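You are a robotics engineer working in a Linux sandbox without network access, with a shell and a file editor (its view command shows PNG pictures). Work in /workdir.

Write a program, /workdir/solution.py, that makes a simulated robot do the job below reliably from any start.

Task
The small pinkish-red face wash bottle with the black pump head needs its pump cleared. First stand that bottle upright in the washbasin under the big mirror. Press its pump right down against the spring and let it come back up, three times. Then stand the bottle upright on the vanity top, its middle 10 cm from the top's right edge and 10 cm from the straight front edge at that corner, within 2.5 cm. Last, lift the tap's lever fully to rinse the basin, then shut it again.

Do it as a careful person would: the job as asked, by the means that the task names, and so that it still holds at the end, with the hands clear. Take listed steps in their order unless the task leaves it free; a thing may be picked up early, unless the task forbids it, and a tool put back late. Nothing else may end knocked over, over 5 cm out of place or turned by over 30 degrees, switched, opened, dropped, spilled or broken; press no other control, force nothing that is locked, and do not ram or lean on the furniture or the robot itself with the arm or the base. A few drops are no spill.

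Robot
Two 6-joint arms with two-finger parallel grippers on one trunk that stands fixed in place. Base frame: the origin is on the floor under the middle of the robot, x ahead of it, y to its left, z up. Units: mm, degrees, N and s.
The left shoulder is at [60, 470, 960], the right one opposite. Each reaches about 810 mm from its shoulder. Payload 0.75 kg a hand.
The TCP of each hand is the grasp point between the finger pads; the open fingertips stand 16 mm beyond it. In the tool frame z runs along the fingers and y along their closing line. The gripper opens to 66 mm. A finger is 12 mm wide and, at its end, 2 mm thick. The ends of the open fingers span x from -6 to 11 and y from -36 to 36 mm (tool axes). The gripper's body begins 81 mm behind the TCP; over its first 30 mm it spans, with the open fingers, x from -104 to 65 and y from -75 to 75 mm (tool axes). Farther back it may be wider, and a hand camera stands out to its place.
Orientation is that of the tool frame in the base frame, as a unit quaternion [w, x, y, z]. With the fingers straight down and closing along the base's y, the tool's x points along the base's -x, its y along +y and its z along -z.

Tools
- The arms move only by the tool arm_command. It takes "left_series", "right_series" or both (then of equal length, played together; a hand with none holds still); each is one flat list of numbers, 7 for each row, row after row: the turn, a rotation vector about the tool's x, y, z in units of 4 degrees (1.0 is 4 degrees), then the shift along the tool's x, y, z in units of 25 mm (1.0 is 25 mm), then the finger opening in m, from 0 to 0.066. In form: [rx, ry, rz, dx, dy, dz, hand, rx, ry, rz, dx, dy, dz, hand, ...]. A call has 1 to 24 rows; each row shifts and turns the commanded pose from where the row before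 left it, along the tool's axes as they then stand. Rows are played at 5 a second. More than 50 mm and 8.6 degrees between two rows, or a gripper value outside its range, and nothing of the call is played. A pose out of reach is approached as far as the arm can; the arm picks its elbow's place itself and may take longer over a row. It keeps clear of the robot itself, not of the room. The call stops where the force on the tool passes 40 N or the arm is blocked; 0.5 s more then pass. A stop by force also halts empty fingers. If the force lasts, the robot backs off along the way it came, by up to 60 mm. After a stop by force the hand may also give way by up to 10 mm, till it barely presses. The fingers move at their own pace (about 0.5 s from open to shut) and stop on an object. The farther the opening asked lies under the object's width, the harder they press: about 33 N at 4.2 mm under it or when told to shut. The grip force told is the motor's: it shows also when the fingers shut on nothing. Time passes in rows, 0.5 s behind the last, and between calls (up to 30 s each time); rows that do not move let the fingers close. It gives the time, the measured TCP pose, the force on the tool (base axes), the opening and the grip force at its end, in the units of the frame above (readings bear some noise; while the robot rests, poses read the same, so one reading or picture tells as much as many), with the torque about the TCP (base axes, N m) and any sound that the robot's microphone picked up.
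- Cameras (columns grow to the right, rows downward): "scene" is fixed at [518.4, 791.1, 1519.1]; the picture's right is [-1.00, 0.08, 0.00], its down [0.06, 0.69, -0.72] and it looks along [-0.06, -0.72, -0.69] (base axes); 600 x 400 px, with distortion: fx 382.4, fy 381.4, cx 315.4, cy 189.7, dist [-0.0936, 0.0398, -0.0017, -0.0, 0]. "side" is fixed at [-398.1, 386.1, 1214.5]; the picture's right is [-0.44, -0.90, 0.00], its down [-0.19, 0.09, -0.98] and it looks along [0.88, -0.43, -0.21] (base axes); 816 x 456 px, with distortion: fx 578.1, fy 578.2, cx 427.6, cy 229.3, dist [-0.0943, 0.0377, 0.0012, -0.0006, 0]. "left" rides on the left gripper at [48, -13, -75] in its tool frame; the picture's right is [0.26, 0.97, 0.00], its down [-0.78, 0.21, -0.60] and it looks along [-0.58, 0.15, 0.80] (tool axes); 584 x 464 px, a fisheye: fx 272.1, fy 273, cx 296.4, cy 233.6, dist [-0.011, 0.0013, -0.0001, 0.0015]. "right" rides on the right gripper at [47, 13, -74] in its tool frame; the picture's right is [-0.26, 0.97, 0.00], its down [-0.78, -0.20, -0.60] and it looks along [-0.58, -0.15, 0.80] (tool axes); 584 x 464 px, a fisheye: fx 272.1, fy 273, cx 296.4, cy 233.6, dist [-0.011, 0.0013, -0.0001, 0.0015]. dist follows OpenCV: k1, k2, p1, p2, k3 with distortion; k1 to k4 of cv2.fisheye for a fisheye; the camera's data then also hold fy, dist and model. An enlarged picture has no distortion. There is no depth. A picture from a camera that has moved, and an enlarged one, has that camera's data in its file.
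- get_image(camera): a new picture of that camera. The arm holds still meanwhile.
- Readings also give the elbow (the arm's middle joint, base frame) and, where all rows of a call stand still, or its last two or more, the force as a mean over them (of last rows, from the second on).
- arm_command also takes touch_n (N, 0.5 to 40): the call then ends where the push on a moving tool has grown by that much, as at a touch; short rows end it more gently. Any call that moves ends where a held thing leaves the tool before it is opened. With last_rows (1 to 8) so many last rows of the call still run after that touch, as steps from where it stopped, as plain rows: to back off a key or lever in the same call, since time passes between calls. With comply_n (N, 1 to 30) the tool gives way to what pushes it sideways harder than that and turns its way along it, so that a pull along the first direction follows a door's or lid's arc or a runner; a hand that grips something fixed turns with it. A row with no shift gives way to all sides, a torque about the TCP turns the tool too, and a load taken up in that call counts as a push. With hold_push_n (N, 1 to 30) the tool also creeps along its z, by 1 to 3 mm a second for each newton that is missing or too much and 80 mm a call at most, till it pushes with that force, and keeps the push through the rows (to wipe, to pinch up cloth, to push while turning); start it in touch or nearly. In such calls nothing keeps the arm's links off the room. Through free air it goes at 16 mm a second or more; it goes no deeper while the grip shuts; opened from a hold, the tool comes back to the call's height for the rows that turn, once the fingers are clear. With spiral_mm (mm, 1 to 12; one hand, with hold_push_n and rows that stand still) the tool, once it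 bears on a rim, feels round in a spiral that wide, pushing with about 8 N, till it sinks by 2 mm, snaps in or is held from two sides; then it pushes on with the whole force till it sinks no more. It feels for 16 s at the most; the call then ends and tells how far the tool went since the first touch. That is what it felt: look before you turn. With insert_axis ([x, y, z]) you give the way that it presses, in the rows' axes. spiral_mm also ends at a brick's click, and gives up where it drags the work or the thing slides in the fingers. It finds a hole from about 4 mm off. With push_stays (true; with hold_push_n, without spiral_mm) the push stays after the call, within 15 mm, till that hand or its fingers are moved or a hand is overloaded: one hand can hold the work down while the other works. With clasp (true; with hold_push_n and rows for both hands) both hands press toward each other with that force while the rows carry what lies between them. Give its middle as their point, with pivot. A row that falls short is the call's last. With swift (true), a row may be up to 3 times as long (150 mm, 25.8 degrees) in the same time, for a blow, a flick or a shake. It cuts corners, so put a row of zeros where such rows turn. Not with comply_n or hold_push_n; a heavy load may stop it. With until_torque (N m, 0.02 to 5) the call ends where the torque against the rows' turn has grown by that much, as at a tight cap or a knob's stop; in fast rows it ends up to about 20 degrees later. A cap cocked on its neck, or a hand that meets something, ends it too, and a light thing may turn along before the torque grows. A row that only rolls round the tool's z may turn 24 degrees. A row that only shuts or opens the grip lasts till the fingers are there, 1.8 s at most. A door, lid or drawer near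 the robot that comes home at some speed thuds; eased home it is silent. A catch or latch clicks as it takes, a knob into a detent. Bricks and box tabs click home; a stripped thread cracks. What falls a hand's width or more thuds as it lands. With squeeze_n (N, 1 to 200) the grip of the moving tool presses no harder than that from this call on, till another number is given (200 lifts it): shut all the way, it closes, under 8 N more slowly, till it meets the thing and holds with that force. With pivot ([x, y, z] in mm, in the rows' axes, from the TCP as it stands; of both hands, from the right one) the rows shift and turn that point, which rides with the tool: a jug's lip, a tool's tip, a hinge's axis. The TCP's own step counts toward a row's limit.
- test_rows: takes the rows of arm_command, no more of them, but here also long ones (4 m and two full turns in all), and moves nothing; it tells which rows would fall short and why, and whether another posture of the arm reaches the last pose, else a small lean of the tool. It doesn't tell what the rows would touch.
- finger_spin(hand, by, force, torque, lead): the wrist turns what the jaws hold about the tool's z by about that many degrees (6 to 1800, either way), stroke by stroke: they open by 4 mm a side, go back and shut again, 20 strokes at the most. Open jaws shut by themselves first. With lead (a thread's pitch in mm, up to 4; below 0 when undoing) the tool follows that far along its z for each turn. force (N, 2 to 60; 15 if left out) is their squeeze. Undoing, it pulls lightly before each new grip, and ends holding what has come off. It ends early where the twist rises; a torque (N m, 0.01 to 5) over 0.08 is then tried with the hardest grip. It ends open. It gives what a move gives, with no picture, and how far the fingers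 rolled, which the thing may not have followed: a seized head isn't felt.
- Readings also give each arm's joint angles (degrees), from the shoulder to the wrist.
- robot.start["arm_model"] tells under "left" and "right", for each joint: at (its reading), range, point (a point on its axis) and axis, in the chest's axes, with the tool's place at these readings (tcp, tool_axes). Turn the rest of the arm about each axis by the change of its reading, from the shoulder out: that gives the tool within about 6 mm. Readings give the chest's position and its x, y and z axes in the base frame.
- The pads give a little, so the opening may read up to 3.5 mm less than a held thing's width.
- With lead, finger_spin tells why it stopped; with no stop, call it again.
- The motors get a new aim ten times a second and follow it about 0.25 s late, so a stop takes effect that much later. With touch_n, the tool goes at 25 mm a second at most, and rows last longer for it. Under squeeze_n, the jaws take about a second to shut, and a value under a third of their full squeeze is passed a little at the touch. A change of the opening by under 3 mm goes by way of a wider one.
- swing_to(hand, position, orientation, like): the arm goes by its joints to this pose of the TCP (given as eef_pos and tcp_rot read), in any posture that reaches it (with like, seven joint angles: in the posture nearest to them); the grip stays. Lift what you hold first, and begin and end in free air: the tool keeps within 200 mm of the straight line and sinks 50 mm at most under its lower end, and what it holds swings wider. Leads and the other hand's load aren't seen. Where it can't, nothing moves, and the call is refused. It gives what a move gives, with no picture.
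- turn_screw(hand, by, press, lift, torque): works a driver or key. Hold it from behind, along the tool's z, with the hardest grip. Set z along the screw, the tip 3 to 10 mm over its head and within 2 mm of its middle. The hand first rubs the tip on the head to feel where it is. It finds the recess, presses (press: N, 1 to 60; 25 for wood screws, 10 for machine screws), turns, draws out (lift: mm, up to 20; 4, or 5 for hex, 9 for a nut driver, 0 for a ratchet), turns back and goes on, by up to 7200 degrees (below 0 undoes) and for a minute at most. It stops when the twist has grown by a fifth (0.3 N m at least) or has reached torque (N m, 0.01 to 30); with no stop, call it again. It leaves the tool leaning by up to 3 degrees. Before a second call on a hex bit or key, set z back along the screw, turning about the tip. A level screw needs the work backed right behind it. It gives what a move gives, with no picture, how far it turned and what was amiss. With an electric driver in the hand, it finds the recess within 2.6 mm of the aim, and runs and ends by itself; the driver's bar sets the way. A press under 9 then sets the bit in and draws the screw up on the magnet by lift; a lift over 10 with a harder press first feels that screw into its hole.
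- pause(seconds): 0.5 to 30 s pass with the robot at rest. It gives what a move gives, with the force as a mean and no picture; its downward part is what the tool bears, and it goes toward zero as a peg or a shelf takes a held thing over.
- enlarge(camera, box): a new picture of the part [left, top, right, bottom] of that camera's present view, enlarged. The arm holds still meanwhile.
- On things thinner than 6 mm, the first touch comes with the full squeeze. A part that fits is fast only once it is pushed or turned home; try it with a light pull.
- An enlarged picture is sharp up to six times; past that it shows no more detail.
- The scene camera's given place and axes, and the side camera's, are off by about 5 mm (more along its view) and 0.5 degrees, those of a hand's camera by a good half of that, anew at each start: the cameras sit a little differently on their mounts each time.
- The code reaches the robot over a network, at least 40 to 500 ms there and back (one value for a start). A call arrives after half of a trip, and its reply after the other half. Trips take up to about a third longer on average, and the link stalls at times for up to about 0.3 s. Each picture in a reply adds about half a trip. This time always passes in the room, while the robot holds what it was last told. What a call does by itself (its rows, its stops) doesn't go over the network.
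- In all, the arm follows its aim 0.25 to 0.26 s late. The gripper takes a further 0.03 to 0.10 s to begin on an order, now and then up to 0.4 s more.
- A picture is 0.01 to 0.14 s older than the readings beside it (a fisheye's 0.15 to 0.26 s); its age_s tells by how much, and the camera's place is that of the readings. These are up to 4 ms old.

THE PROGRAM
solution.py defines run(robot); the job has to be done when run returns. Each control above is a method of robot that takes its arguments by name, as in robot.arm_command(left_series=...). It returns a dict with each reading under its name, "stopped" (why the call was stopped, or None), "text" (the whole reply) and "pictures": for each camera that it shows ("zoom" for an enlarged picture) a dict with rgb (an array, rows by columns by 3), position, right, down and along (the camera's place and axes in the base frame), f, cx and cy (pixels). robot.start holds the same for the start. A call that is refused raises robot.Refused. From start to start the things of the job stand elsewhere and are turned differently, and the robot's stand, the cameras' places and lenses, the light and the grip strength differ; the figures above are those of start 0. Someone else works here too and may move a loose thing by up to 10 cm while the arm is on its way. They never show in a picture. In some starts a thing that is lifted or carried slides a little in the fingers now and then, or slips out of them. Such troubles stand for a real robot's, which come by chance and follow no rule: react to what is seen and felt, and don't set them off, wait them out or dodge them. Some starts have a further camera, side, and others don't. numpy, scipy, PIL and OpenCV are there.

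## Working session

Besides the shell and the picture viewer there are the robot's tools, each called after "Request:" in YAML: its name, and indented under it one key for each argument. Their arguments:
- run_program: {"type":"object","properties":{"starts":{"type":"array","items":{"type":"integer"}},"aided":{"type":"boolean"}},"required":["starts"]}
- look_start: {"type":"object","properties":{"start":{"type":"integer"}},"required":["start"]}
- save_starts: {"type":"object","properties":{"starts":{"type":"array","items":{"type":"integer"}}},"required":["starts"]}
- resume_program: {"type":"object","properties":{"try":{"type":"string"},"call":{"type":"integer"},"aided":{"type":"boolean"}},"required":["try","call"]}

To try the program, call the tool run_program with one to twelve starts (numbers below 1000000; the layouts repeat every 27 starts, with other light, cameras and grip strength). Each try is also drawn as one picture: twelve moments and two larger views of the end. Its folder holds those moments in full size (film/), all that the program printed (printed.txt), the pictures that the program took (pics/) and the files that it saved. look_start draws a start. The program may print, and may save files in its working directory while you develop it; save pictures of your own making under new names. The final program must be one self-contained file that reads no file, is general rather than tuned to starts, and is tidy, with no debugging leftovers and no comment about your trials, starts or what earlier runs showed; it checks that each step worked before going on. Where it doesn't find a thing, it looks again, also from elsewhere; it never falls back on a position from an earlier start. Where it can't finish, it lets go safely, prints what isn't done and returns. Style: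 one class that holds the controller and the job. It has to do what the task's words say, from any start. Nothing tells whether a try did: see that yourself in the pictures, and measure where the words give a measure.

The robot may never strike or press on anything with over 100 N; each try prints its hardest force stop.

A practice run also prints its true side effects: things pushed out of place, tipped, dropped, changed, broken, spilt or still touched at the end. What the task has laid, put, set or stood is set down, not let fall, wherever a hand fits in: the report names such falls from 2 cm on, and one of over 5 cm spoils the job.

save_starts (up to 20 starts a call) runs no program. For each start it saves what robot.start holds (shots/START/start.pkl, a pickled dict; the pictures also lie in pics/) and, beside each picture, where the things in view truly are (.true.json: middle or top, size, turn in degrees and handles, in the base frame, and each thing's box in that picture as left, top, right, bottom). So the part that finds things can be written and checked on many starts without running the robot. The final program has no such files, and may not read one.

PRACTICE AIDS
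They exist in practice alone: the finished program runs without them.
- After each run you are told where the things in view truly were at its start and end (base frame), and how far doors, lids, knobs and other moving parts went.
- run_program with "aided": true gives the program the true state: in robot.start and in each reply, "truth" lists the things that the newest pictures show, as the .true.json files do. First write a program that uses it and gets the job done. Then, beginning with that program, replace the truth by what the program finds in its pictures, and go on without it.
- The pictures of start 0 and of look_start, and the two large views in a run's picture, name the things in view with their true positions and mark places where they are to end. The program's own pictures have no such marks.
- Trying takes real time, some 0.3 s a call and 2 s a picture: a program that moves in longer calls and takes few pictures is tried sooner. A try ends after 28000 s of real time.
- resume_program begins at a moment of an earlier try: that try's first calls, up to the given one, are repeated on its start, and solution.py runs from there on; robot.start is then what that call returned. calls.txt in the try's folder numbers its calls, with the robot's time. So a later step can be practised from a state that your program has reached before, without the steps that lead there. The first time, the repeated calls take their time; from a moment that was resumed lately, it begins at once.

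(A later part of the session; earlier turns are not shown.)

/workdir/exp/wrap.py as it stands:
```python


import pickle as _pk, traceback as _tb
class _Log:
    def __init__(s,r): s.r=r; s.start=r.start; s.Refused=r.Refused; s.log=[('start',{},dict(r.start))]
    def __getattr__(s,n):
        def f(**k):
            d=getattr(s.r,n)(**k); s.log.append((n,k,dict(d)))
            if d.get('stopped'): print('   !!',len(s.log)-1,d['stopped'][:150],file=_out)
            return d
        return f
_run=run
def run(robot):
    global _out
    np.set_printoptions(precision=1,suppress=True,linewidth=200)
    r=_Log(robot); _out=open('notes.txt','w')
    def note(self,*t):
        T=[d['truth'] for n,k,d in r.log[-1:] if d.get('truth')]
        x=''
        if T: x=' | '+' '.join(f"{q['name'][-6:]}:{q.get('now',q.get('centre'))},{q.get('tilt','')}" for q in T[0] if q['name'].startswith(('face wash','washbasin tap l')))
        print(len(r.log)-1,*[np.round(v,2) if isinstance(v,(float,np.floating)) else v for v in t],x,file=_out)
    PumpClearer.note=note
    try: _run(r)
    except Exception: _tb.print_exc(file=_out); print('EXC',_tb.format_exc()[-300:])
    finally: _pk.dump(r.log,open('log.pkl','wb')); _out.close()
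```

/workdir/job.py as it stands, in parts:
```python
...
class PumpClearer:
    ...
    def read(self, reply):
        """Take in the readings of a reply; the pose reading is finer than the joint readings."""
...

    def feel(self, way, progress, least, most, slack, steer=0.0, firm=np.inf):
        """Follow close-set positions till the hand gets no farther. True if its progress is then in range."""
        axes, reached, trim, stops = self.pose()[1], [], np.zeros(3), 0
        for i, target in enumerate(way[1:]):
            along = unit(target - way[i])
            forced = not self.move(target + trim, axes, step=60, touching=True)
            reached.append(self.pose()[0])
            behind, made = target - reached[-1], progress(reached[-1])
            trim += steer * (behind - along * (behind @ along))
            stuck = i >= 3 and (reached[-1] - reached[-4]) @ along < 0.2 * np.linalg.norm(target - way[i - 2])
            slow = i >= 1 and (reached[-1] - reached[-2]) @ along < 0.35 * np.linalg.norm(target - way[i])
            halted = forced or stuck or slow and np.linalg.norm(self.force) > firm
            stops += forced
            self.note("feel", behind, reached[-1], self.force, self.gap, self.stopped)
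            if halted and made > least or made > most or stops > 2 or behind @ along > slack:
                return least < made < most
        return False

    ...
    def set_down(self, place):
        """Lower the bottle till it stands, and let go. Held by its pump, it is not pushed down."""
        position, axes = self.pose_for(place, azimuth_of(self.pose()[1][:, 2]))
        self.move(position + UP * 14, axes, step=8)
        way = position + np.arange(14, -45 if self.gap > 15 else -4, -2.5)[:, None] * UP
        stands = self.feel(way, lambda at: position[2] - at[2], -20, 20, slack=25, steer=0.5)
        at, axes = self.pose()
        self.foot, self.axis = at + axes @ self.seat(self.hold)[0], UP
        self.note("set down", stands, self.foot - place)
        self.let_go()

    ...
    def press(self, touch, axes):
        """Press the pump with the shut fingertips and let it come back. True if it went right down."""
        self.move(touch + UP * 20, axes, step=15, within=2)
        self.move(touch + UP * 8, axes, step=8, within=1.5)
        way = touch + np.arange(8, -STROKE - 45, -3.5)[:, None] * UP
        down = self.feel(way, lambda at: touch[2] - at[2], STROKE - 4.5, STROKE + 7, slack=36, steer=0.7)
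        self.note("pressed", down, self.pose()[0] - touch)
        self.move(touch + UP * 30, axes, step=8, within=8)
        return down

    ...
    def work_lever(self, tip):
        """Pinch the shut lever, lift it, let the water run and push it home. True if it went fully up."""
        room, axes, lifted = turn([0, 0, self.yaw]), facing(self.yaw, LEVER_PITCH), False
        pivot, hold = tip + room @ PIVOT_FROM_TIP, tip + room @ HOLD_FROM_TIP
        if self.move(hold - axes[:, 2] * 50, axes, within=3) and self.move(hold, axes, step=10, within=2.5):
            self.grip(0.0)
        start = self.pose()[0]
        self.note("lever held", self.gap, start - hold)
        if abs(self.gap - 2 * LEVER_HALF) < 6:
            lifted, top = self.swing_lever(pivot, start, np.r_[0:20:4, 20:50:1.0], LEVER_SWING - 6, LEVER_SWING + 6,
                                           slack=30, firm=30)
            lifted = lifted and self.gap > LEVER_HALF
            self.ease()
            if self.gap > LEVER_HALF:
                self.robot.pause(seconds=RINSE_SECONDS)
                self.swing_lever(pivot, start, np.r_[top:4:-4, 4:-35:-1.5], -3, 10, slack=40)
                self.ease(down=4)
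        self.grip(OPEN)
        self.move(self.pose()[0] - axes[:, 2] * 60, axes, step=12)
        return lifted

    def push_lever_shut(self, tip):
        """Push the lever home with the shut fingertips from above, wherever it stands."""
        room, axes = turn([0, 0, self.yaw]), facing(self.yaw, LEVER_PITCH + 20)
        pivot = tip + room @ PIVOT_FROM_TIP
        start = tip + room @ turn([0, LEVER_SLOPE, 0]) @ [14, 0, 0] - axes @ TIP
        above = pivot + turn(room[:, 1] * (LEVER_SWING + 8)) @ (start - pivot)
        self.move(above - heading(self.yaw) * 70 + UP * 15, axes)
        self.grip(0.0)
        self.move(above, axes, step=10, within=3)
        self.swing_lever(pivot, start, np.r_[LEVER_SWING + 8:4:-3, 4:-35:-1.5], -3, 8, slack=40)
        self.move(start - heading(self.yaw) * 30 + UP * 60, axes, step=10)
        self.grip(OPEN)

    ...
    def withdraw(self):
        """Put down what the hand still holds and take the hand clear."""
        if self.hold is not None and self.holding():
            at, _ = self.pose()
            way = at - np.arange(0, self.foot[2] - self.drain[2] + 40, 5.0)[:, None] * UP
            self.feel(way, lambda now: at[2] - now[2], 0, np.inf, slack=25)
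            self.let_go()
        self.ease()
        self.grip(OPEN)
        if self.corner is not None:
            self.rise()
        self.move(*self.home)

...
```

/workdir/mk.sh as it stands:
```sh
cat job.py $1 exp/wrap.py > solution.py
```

View /workdir/runs/015_start5/film.png

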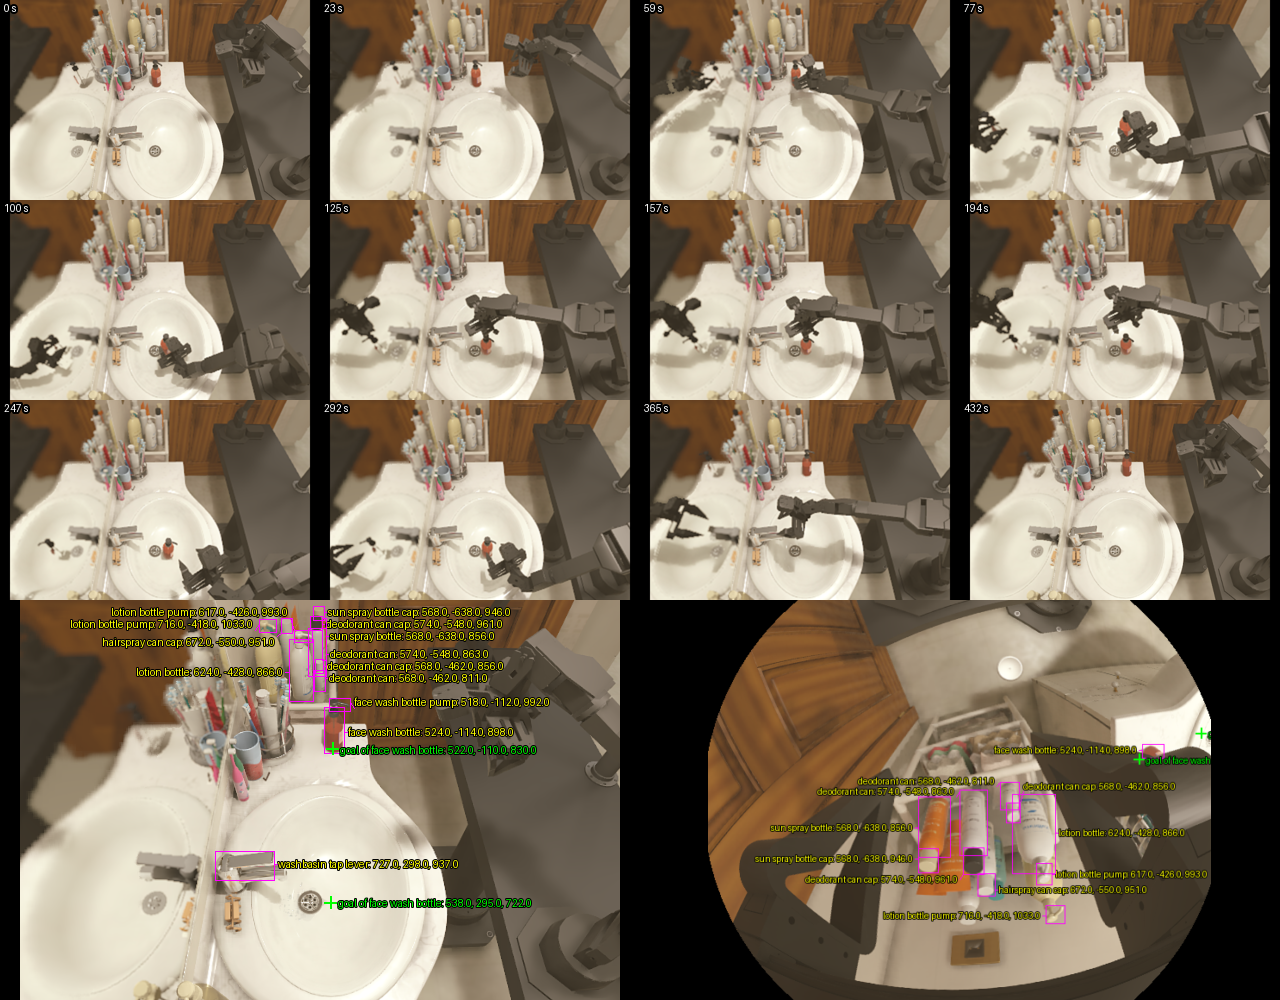

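```bash
cd /workdir && awk '/ pump /{p=1} p{print} /pressed/{n++} n==3{exit}' runs/015_start19/notes.txt | cut -c1-170; grep -n -B6 -A3 '!!' runs/015_start9/notes.txt | cut -c1-200
```

```text
87 pump [492.9 292.9 718. ] 0.7 0.52 
96 feel [0.6 0.4 0.3] [495.8 290.2 906.2] [ 2.5 -2.   6.7] 0.0 None 
97 feel [-3.4 -0.4 -1. ] [499.8 290.9 904. ] [-12.1   5.    0. ] 0.0 None 
98 feel [ 0.7 -0.5 -0.5] [495.7 291.  900. ] [19.5 -6.1  1.8] 0.0 None 
99 feel [ 0.1  1.1 -2.6] [496.3 289.5 898.5] [-2.9  1.9  5.4] 0.0 None 
100 feel [-0.3  0.3 -5. ] [496.7 290.3 897.4] [ 3.9 -1.9  9.6] 0.0 None 
101 feel [-0.4 -0.5 -6.1] [496.8 291.  895.1] [ 3.5 -1.2 11.3] 0.0 None 
102 feel [-0.7 -0.2 -7.9] [497.1 290.7 893.4] [ 5.2 -1.3 12.2] 0.0 None 
103 feel [-1.  -0.  -9.8] [497.4 290.6 891.7] [ 5.1 -0.2 14.2] 0.0 None 
104 feel [ -0.8  -0.  -10.6] [497.2 290.6 889. ] [ 8.  -1.2 16. ] 0.0 None 
105 feel [ -1.    0.4 -13.5] [497.4 290.2 888.5] [12.  -3.  22.9] 0.0 None 
106 feel [ -1.5   0.7 -17.1] [497.9 289.8 888.6] [11.4 -3.  23.9] 0.0 None 
107 feel [ -2.6   0.7 -20.5] [499.  289.8 888.5] [13.1 -3.5 28.1] 0.0 None 
107 pressed True [  2.6  -0.7 -13.5] 
111 feel [ 0.8 -0.3 -0.2] [495.6 290.9 906.7] [ 2.8 -0.4  5.9] 0.0 None 
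112 feel [-2.   0.3 -2.8] [498.4 290.2 905.8] [-15.9   5.6  -0.3] 0.0 None 
113 feel [ 1.5  0.8 -0.5] [494.9 289.8 900. ] [ 5.6 -1.2  6.8] 0.0 None 
114 feel [-2.3  1.3 -4.8] [498.6 289.2 900.8] [-16.5   5.7   1.6] 0.0 None 
115 feel [ 0.9  0.2 -0.6] [495.4 290.3 893. ] [ 2.3 -1.8  6.9] 0.0 None 
116 feel [ 0.7  0.3 -3.8] [495.6 290.2 892.7] [ 8.4 -5.3 11.3] 0.0 None 
117 feel [ 0.5  0.3 -6.1] [495.9 290.2 891.5] [ 5.9 -3.8 14.2] 0.0 None 
118 feel [-0.2  0.5 -9.1] [496.6 290.  891.1] [ 2.4 -2.5 14.7] 0.0 None 
118 pressed True [  0.2  -0.5 -10.9] 
122 feel [ 1.1  0.9 -0.4] [495.3 289.6 906.9] [ 2.7 -1.8  5.9] 0.0 None 
123 feel [0.2 1.3 0.3] [496.2 289.3 902.7] [ 2.4 -0.9  6.7] 0.0 None 
124 feel [-0.1  0.4 -0.8] [496.4 290.2 900.3] [ 3.8 -2.7  6.8] 0.0 None 
125 feel [-0.7  0.3 -2.7] [497.1 290.3 898.7] [-1.3 -0.5  6.6] 0.0 None 
126 feel [-0.8  0.3 -4.1] [497.2 290.3 896.6] [ 2.2 -1.7 10. ] 0.0 None 
127 feel [-0.5  0.4 -5. ] [496.9 290.2 893.9] [ 4.4 -3.4 12.2] 0.0 None 
128 feel [-0.4  0.1 -7.1] [496.7 290.5 892.5] [ 5.1 -2.9 13.6] 0.0 None 
129 feel [-0.9  0.6 -9.6] [497.3 290.  891.6] [ 2.7 -2.  14.4] 0.0 None 
130 feel [ -0.2   0.3 -10.2] [496.6 290.3 888.7] [ 4.6 -3.8 17.3] 0.0 None 
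131 feel [ -1.7   0.6 -13.4] [498.1 289.9 888.3] [ 8.8 -4.5 22.1] 0.0 None 
132 feel [ -2.2   0.7 -16.9] [498.6 289.9 888.4] [ 9.9 -4.6 25.1] 0.0 None 
133 feel [ -2.1   0.6 -20.4] [498.5 290.  888.3] [10.3 -6.  27.7] 0.0 None 
133 pressed True [  2.1  -0.6 -13.6] 
91-156 feel [0.2 0.  2.2] [686.2 307.  986.6] [-22.7   6.6  -1.5] 25.7 None 
92-157 feel [-0.7  0.1  2. ] [688.2 307.  988. ] [-25.7   8.6  -3.1] 25.7 None 
93-158 feel [ 0.8 -0.1  2.1] [687.9 307.1 989.1] [ -4.    2.9 -11. ] 25.5 None 
94-159 feel [-0.6  0.1  2.2] [690.5 307.  990. ] [-24.6   9.3  -2.7] 25.7 None 
95-160 feel [0.7 0.1 2.9] [690.4 307.  990.5] [-4.3  0.9 -9.7] 25.7 None 
96-161 feel [2.  0.2 3.9] [690.3 306.9 990.5] [-15.5   5.5 -13.6] 25.7 None 
97:   !! 162 stopped in row 2 (left hand): the force on the tool passed its limit at 40 N (the readings are from after the stop); the commanded pose is now the mea
98-162 feel [2.6 0.3 5.5] [691.  306.9 990. ] [-8.4  3.8 -1.2] 25.7 stopped in row 2 (left hand): the force on the tool passed its limit at 40 N (the readings are from after the stop); the commanded p
99-162 lever up True 24.56 
100-165 feel [-4.4  0.  -2.8] [689.2 307.  989.8] [32.  -9.9 -3.7] 25.7 None 
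```

```bash
cd /workdir && cat > press.py <<'E'
import sys,glob,re,numpy as np
for pre in sys.argv[1:]:
  for run in sorted(glob.glob(f'runs/{pre}_*'),key=lambda r:int(r.split('start')[1])):
    cur=[];out=[]
    for l in open(run+'/notes.txt'):
        w=l.partition('|')[0].replace('[',' ').replace(']',' ').split()
        if len(w)<2: continue
        if w[1]=='feel': cur.append([float(x) for x in w[2:11]])
        elif w[1]=='pressed':
            c=np.array(cur); d=-np.diff(c[:,5])
            out.append('%5.1f b%4.1f f%2.0f [%s]'%(float(w[5]),-c[-1,2],c[-1,8],' '.join('%.1f'%x for x in d[-5:]))); cur=[]
        elif w[0]!='!!': cur=[]
    print(run[5:].ljust(13),' | '.join(out))
E
python3 press.py 009 010 011 015
```

```text
009_start3    -11.4 b19.1 f28 [2.2 2.4 0.2 -0.1 0.1] | -11.7 b15.3 f24 [1.3 4.7 0.4 0.5 -0.0] | -11.5 b19.0 f25 [2.3 1.6 1.5 -0.1 -0.1]
009_start7    -12.5 b18.0 f26 [0.8 1.6 1.5 0.4 -0.1] | -12.8 b17.7 f28 [1.4 2.7 0.6 -0.1 -0.0] | -12.6 b21.4 f31 [1.4 2.6 -0.2 -0.0 -0.1]
009_start8    -11.7 b15.3 f28 [1.6 2.5 1.7 0.5 -0.1] | -11.5 b15.5 f26 [3.0 1.8 1.7 0.6 -0.2] | -11.8 b18.7 f28 [2.3 3.4 0.3 -0.1 -0.0]
009_start9    -12.8 b17.7 f24 [1.3 2.7 1.7 -0.0 0.2] | -12.5 b18.0 f25 [2.5 1.5 0.7 -0.0 -0.0] | -12.3 b14.7 f21 [0.7 5.8 1.0 0.1 0.1]
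009_start10   -12.2 b18.3 f29 [2.4 2.1 1.6 0.1 -0.0] | -12.2 b18.3 f27 [2.0 2.6 0.6 -0.1 0.2] | -11.9 b15.1 f25 [3.2 2.4 0.9 0.5 0.1]
009_start11   -12.5 b18.0 f28 [1.9 2.9 -0.1 -0.0 0.1] | -12.1 b14.9 f25 [2.2 2.5 2.3 -0.2 -0.0] | -12.2 b18.3 f28 [0.7 2.6 1.2 0.2 -0.0]
009_start12   -12.3 b18.2 f25 [1.4 2.1 0.5 -0.0 0.1] | -12.2 b18.3 f24 [0.2 1.6 1.8 0.1 -0.0] | -12.2 b14.8 f21 [1.5 3.1 -0.2 -0.0 0.2]
009_start13   -12.5 b18.0 f27 [1.8 2.0 1.8 -0.3 0.1] | -12.8 b17.7 f28 [1.4 2.2 2.1 -0.1 0.1] | -12.7 b17.8 f28 [2.6 2.2 0.9 -0.0 -0.0]
010_start14   -12.6 b17.9 f27 [1.3 1.9 2.0 -0.1 -0.0] | -12.8 b17.7 f27 [2.2 2.1 1.7 -0.0 0.2] | -12.5 b18.0 f27 [2.0 2.8 0.8 -0.2 0.1]
010_start15   -12.9 b21.1 f32 [1.4 2.7 -0.5 0.2 -0.0] | -13.1 b17.4 f30 [1.8 3.0 0.5 -0.0 0.1] | -12.7 b17.8 f29 [2.0 1.6 1.7 -0.3 0.1]
010_start16   -11.3 b19.2 f27 [1.9 2.1 1.4 -0.1 -0.2] | -11.4 b15.6 f23 [2.9 2.0 0.5 0.8 -0.1] | -11.3 b19.2 f26 [2.4 1.9 1.7 -0.1 0.1]
010_start17   -11.8 b18.7 f30 [-1.8 5.1 -0.0 -0.5 -0.2] | -12.0 b18.5 f29 [2.4 1.9 0.9 0.1 -0.1] | -11.9 b18.6 f27 [2.8 2.4 0.8 0.2 -0.1]
010_start18   -12.4 b14.6 f26 [1.9 2.6 1.8 -0.3 0.1] | -12.7 b17.8 f30 [2.0 1.4 1.9 -0.1 -0.1] | -12.8 b17.7 f25 [2.8 1.6 1.6 0.1 0.1]
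010_start19   -13.3 b20.7 f31 [0.9 2.0 0.3 -0.1 0.3] | -13.0 b14.0 f25 [2.1 1.5 1.0 0.5 0.1] | -13.1 b20.9 f29 [2.1 2.3 0.2 -0.0 -0.3]
010_start20   -12.5 b21.5 f30 [1.9 2.5 0.1 0.1 -0.3] | -12.6 b17.9 f29 [2.4 1.5 0.5 0.4 0.1] | -12.1 b18.4 f28 [1.8 1.6 2.1 -0.2 -0.3]
010_start21   -10.8 b19.7 f26 [2.4 1.0 1.9 -0.0 -0.2] | -11.0 b19.5 f24 [1.4 2.1 0.9 -0.0 -0.1] | -10.8 b19.7 f27 [2.6 1.2 1.8 0.1 -0.3]
010_start22   -12.4 b18.1 f28 [2.0 1.7 1.7 0.1 0.1] | -12.2 b18.3 f29 [1.4 2.7 0.8 -0.3 -0.0] | -12.5 b18.0 f28 [1.4 2.4 1.7 -0.1 0.3]
010_start23   -12.4 b14.6 f21 [2.0 2.7 1.3 0.4 0.1] | -12.9 b17.6 f23 [2.3 3.2 1.4 0.1 -0.0] | -12.7 b14.3 f22 [2.7 2.4 1.6 -0.0 -0.1]
011_start3    -12.5 b14.5 f25 [3.1 2.4 0.4 1.5 0.1] | -12.5 b18.0 f26 [3.4 1.4 0.9 -0.0 0.1] | -12.2 b18.3 f26 [1.9 2.2 1.3 -0.4 -0.1]
011_start15   -12.8 b17.7 f27 [3.3 1.6 1.3 -0.0 -0.1] | -12.9 b21.1 f31 [1.8 2.1 -0.0 0.5 -0.4] | -13.2 b17.3 f28 [2.2 3.3 0.7 -0.2 0.1]
011_start19   -12.8 b14.2 f24 [2.6 2.2 1.8 -0.0 0.2] | -12.9 b21.1 f28 [1.9 1.4 1.1 -0.1 -0.0] | -13.0 b17.5 f26 [2.2 2.5 1.3 0.2 -0.1]
011_start24   -13.0 b17.5 f28 [2.3 2.7 1.4 -0.1 -0.2] | -13.3 b17.2 f28 [2.3 1.6 1.6 -0.1 -0.0] | -13.2 b17.3 f28 [2.5 2.9 0.4 0.1 -0.1]
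011_start25   -12.2 b18.3 f26 [1.2 3.0 0.8 -0.1 0.2] | -12.4 b18.1 f27 [1.5 2.8 1.3 -0.0 -0.0] | -12.1 b18.4 f28 [0.9 2.2 1.0 -0.0 -0.0]
011_start26   -13.0 b17.5 f28 [2.7 2.1 1.2 -0.0 -0.1] | -13.0 b17.5 f27 [1.8 2.0 1.4 -0.2 0.1] | -13.1 b17.4 f29 [2.2 2.0 1.1 -0.1 0.2]
011_start101  -12.9 b17.6 f26 [1.6 2.3 2.0 -0.2 -0.0] | -12.9 b17.6 f28 [1.9 2.0 1.4 0.1 -0.0] | -13.0 b21.0 f32 [1.8 1.9 0.5 -0.0 -0.0]
011_start102  -12.6 b17.9 f27 [3.4 2.2 0.1 -0.1 -0.0] | -12.5 b14.5 f21 [3.8 3.4 0.8 -0.0 -0.1] | -12.6 b17.9 f26 [3.1 1.7 0.8 -0.0 -0.0]
015_start3    -12.2 b14.8 f24 [2.8 1.7 1.6 0.5 -0.1] | -12.1 b18.4 f25 [1.9 1.9 1.4 -0.1 -0.1] | -12.1 b21.9 f28 [2.9 0.5 1.8 -0.0 -0.1]
015_start5    -12.3 b21.7 f26 [2.7 2.6 -0.0 -0.1 -0.0] | -12.1 b18.4 f22 [3.2 2.4 0.3 -0.3 -0.0] | -12.5 b18.0 f24 [1.7 2.8 1.2 -0.0 -0.1]
015_start9    -12.8 b17.7 f24 [1.5 3.1 0.1 -0.2 -0.0] | -12.9 b17.6 f25 [3.3 1.1 1.6 -0.0 0.1] | -13.0 b17.5 f24 [2.7 1.4 1.0 0.1 0.1]
015_start13   -13.6 b20.4 f29 [1.4 2.6 0.2 -0.1 0.1] | -13.4 b17.1 f26 [2.6 0.8 1.3 -0.0 -0.0] | -13.4 b17.1 f27 [3.2 0.9 2.1 -0.1 -0.2]
015_start19   -13.5 b20.5 f28 [1.7 2.7 0.5 -0.1 0.1] | -10.9 b 9.1 f15 [-0.8 7.8 0.3 1.2 0.4] | -13.6 b20.4 f28 [0.9 2.9 0.4 -0.1 0.1]
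015_start26   -12.9 b17.6 f31 [1.6 2.0 1.0 0.1 0.1] | -12.5 b18.0 f28 [1.5 1.9 1.2 0.5 -0.4] | -12.9 b17.6 f29 [2.3 2.2 0.6 0.1 0.2]
```

```bash
cd /workdir && cat > setd.py <<'E'
import sys,glob,re,numpy as np
for pre in sys.argv[1:]:
  for run in sorted(glob.glob(f'runs/{pre}_*'),key=lambda r:int(r.split('start')[1])):
    cur=[];out=[]
    for l in open(run+'/notes.txt'):
        w=l.partition('|')[0].replace('[',' ').replace(']',' ').split()
        if len(w)<2: continue
        if w[1]=='feel': cur.append([float(x) for x in w[2:11]])
        elif w[1]=='set':
            c=np.array(cur); d=-np.diff(c[:,5])
            out.append('%5.1f b%4.1f f%2.0f/%2.0f [%s]'%(float(w[6]),-c[-1,2],np.median(c[:3,8]),c[-1,8],' '.join('%.1f'%x for x in d[-5:]))); cur=[]
        elif w[0]!='!!': cur=[]
    print(run[5:].ljust(13),' | '.join(out))
E
python3 setd.py 010 011 015; cat lev.py | head -20
```

```text
010_start14     0.3 b 8.7 f 5/11 [2.3 1.5 0.1 0.1 -0.0] |   6.1 b 9.6 f 3/ 5 [1.5 1.8 -0.1 -0.0 0.2]
010_start15   -10.7 b 7.8 f 4/12 [1.9 2.4 0.2 0.2 0.1] |   4.9 b 5.9 f 4/ 7 [3.8 1.5 -0.0 0.3 0.2]
010_start16    -1.0 b 7.5 f 5/10 [2.4 3.2 0.4 0.2 -0.1] |  -0.1 b 5.9 f-4/ 6 [4.0 2.9 0.8 -1.0 1.0]
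010_start17    -0.1 b 5.8 f 6/18 [3.6 3.5 0.5 0.1 0.1] |   3.3 b 6.8 f 3/ 6 [1.5 2.1 -0.0 0.2 0.1]
010_start18    -1.1 b 9.9 f 6/14 [2.6 1.8 0.2 -0.0 0.1] |   2.0 b 8.0 f 4/ 7 [2.1 2.7 -0.2 0.2 -0.1]
010_start19    -0.0 b 8.3 f 5/11 [0.8 2.8 0.3 0.4 -0.4] |   2.3 b10.8 f 4/ 7 [1.9 1.8 -0.1 0.1 -0.0]
010_start20    -0.8 b 7.7 f 6/11 [2.3 3.4 0.2 0.1 0.3] |   1.1 b 9.6 f 2/ 6 [1.8 2.9 -0.2 -0.0 0.2]
010_start21    -1.6 b 6.9 f 5/ 9 [2.7 2.1 0.5 0.1 0.2] |  -0.7 b10.3 f-2/ 5 [0.9 5.1 0.6 0.3 -0.0]
010_start22    -2.0 b 6.5 f 4/11 [1.4 2.5 0.1 0.2 0.2] |   1.2 b 7.2 f 3/-3 [2.7 2.6 -0.6 0.8 0.1]
010_start23    -1.4 b 9.6 f 6/12 [3.0 2.0 0.2 -0.0 0.3] |   5.2 b 8.6 f 4/ 7 [4.4 3.4 -0.0 0.1 0.2]
011_start3     -2.5 b 8.5 f 4/11 [4.3 1.0 0.3 0.2 0.1] |   0.7 b 6.9 f 4/ 8 [3.1 1.2 0.7 -0.0 0.1] |   1.5 b12.5 f-0/ 7 [1.2 2.2 0.1 -0.0 -0.0]
011_start15    -0.9 b 7.6 f 4/12 [1.0 1.9 0.6 0.3 -0.0] |   6.6 b 5.1 f 4/ 6 [3.5 0.1 -0.3 0.1]
011_start19     0.1 b 6.1 f 6/11 [3.0 2.4 0.4 0.2 -0.0] |   1.9 b10.4 f 4/ 4 [0.1 3.2 -0.0 -0.0 0.1]
011_start24     0.2 b 6.2 f 4/11 [2.4 2.2 0.1 0.1 -0.0] |   1.1 b 7.1 f 3/ 9 [3.2 1.2 0.1 0.3 -0.0]
011_start25    -0.3 b 8.2 f 5/10 [2.6 1.4 1.1 0.2 0.1] |   3.5 b 7.0 f 4/ 4 [-1.8 7.0 -0.8 1.0 0.1]
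011_start26    -0.6 b 7.9 f 5/13 [2.8 1.2 0.3 -0.0 0.5] |   6.0 b 6.9 f 3/ 4 [3.8 2.0 0.2 -0.2 0.5]
011_start101   -1.4 b 7.1 f 6/12 [2.5 2.3 0.5 -0.0 0.1] |   2.3 b 8.3 f 3/ 8 [1.5 2.3 0.1 -0.0 -0.1]
011_start102   -2.1 b 6.4 f 4/11 [-0.1 3.8 0.4 -0.0 0.1] |   3.9 b 7.4 f 2/ 7 [1.8 1.8 0.1 0.2 -0.0]
015_start3      0.5 b 9.0 f 6/ 9 [1.9 3.3 -0.1 -0.1 0.1] |   1.6 b10.1 f 4/ 8 [-0.5 2.2 0.1 -0.0 0.4]
015_start5     -1.3 b 7.2 f 4/11 [2.0 3.0 0.9 -0.0 0.2] |   0.4 b 6.3 f 4/ 8 [3.5 2.7 0.3 0.1 0.1] |   3.3 b 6.8 f 2/ 7 [2.8 1.3 0.4 -0.1 -0.0]
015_start9     -0.3 b 5.7 f 7/ 8 [2.1 2.2 0.3 0.1 -0.0] |   5.0 b13.7 f 3/ 5 [-0.8 3.9 0.9 0.2 0.3]
015_start13    -0.1 b 8.3 f 5/13 [2.7 1.6 -0.2 0.4 -0.0] |   3.6 b 7.1 f 3/ 9 [0.7 2.1 -0.0 0.1 0.2]
015_start19     0.0 b 8.5 f 1/ 6 [3.0 4.7 -0.2 0.3 -0.0] |  -0.0 b 8.5 f 7/14 [0.1 1.5 0.1 0.2 0.3] |   4.0 b 7.5 f 3/ 6 [3.2 2.3 0.7 -0.0 0.2]
015_start26    -1.2 b 7.3 f 6/11 [1.4 1.1 0.4 0.2 0.2] |   2.7 b 6.2 f 3/ 6 [-0.4 6.8 -0.1 0.2 0.1]
import sys,glob,re,numpy as np
for run in sorted(glob.glob(f'runs/{sys.argv[1]}_*'),key=lambda r:int(r.split('start')[1])):
    on=False; rows=[]; last=None
    for l in open(run+'/notes.txt'):
        if 'lever held' in l: on=True; continue
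        if on and ('lever up' in l or 'lever down' in l):
            print(run[5:],l.split()[2],' '.join(rows[-int(sys.argv[2]):])); rows=[]
        if on and ' feel ' in l:
            v=[np.array(x.split(),float) for x in re.findall(r'\[([^\]]*)\]',l)[:3]]
            a=re.search(r'lever:([-0-9.]+)',l)
            rows.append('%s(d%.1f f%.0f,%.0f b%.0f)'%(a and a.group(1),0 if last is None else np.linalg.norm(v[1]-last),v[2][0],v[2][2],np.linalg.norm(v[0]))); last=v[1]
```

```bash
cd /workdir && cat > lev2.py <<'E'
import sys,glob,re,numpy as np
for pre in sys.argv[1:]:
  for run in sorted(glob.glob(f'runs/{pre}_*'),key=lambda r:int(r.split('start')[1])):
    cur=[];out=[]
    for l in open(run+'/notes.txt'):
        w=l.partition('|')[0].replace('[',' ').replace(']',' ').split()
        if len(w)<2: continue
        if w[1]=='feel': cur.append([float(x) for x in w[2:11]])
        elif w[1]=='lever' and w[2] in('up','down'):
            c=np.array(cur); d=np.diff(c[:,5])
            out.append('%s %5.1f b%4.1f,%4.1f f%2.0f [%s]'%(w[2],float(w[4]),c[-1,0],c[-1,2],np.linalg.norm(c[-1,6:9]),' '.join('%.1f'%x for x in d[-5:]))); cur=[]
        elif w[0]!='!!': cur=[]
    print(run[5:].ljust(13),' | '.join(out))
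E
python3 lev2.py 011 015
```

```text
011_start3    up  24.2 b 2.6, 4.2 f33 [1.9 1.2 0.6 0.5 -0.4] | down  -1.4 b-4.7,-12.7 f15 [-2.0 -3.0 -0.1 -0.2 0.0]
011_start15   up  24.3 b 4.6, 6.5 f35 [1.0 1.7 0.9 -0.1 0.0] | down  -1.3 b-3.3,-10.5 f17 [-1.7 -1.6 -0.2 0.0 -0.2]
011_start19   up  24.9 b 3.3, 6.2 f33 [1.1 0.9 0.6 0.7 0.0] | down  -0.8 b-4.2,-16.4 f16 [-0.5 -1.1 -0.9 -0.1 -0.1]
011_start24   up  24.4 b 2.9, 5.6 f38 [1.1 0.8 1.0 0.5 -0.2] | down  -1.4 b-3.5,-10.2 f15 [-2.7 -1.2 -0.2 -0.1 -0.1]
011_start25   up  24.4 b 3.4, 5.0 f34 [0.5 1.4 0.3 0.5 -0.1] | down  -0.7 b-3.2,-9.0 f15 [-1.9 -1.6 -0.3 0.0 0.3]
011_start26   up  24.0 b 3.6, 5.7 f33 [1.3 1.0 1.1 -0.1 0.0] | down  -1.9 b-4.5,-11.5 f16 [-1.0 -1.5 -0.2 -0.1 0.0]
011_start101  up  24.2 b 3.5, 5.3 f32 [1.6 0.6 1.5 1.0 -0.2] | down  -1.1 b-4.2,-13.1 f15 [-1.8 -1.4 -0.2 -0.1 -0.1]
011_start102  up  24.5 b 1.7, 4.2 f36 [1.5 0.5 0.5 0.8 -0.1] | down  -1.4 b-3.2,-10.5 f17 [-1.8 -1.8 -0.7 -0.1 0.0]
015_start3    up  24.2 b 2.2, 4.4 f36 [0.8 2.1 1.0 -0.3 -0.1] | down  -0.3 b-3.7,-9.4 f15 [-1.6 -2.4 -1.0 0.0 -0.1]
015_start5    up  24.5 b 1.5, 4.3 f31 [0.8 0.1 1.7 1.1 0.0] | down  -0.8 b-3.5,-8.7 f15 [-2.0 -2.7 -0.2 0.0 -0.1]
015_start9    up  24.6 b 2.6, 5.5 f 9 [1.1 0.9 0.5 0.0 -0.5] | down  -0.4 b-6.2,-18.8 f14 [-2.5 -2.0 -0.2 -0.1 0.0]
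015_start13   up  23.8 b 2.5, 5.0 f34 [0.6 1.8 0.7 0.6 0.1] | down  -1.8 b-3.9,-12.0 f14 [-2.2 -1.3 -0.3 -0.1 -0.1]
015_start19   up  24.7 b 3.8, 6.3 f35 [1.6 1.1 0.8 -0.2 0.1] | down   0.1 b-5.5,-14.7 f17 [-1.9 -1.4 -0.2 0.0 -0.1]
015_start26   up  24.9 b 2.5, 4.6 f34 [0.5 0.7 1.1 0.7 -0.1] | down  -1.0 b-3.4,-13.5 f15 [-0.6 -1.8 -0.5 -0.2 -0.2]
```

```bash
cd /workdir && python3 - <<'E'
s=open('job.py').read()
def rep(a,b):
    global s
    assert s.count(a)==1,(a,s.count(a))
    s=s.replace(a,b)
rep('''    def feel(self, way, progress, least, most, slack, steer=0.0, firm=np.inf):
        """Follow close-set positions till the hand gets no farther. True if its progress is then in range."""
''','''    def feel(self, way, progress, least, most, push, slack, steer=0.0, firm=np.inf):
        """Follow close-set positions till the hand gets no farther. True if its progress is then in range.

        Standing still counts as a stop once the aim is push ahead of the hand; at slack the hand gives up.
        """
''')
rep('''            halted = forced or stuck or slow and np.linalg.norm(self.force) > firm
''','''            halted = forced or stuck and behind @ along > push or slow and np.linalg.norm(self.force) > firm
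''')
rep("-20, 20, slack=25, steer=0.5)","-20, 20, push=8, slack=25, steer=0.5)")
rep("STROKE + 7, slack=36, steer=0.7)","STROKE + 7, push=16, slack=36, steer=0.7)")
rep("slack=30, firm=30)","push=7, slack=30, firm=30)")
rep("-3, 10, slack=40)","-3, 10, push=10, slack=40)")
rep("-3, 8, slack=40)","-3, 8, push=10, slack=40)")
rep("0, np.inf, slack=25)","0, np.inf, push=8, slack=25)")
open('job.py','w').write(s)
E
(cat exp/fall.py; echo "MODES=['top']; SHORT=True") > /tmp/f.py; ./mk.sh /tmp/f.py; python3 -c "import ast;ast.parse(open('solution.py').read())"
```

```text
(no output)
```

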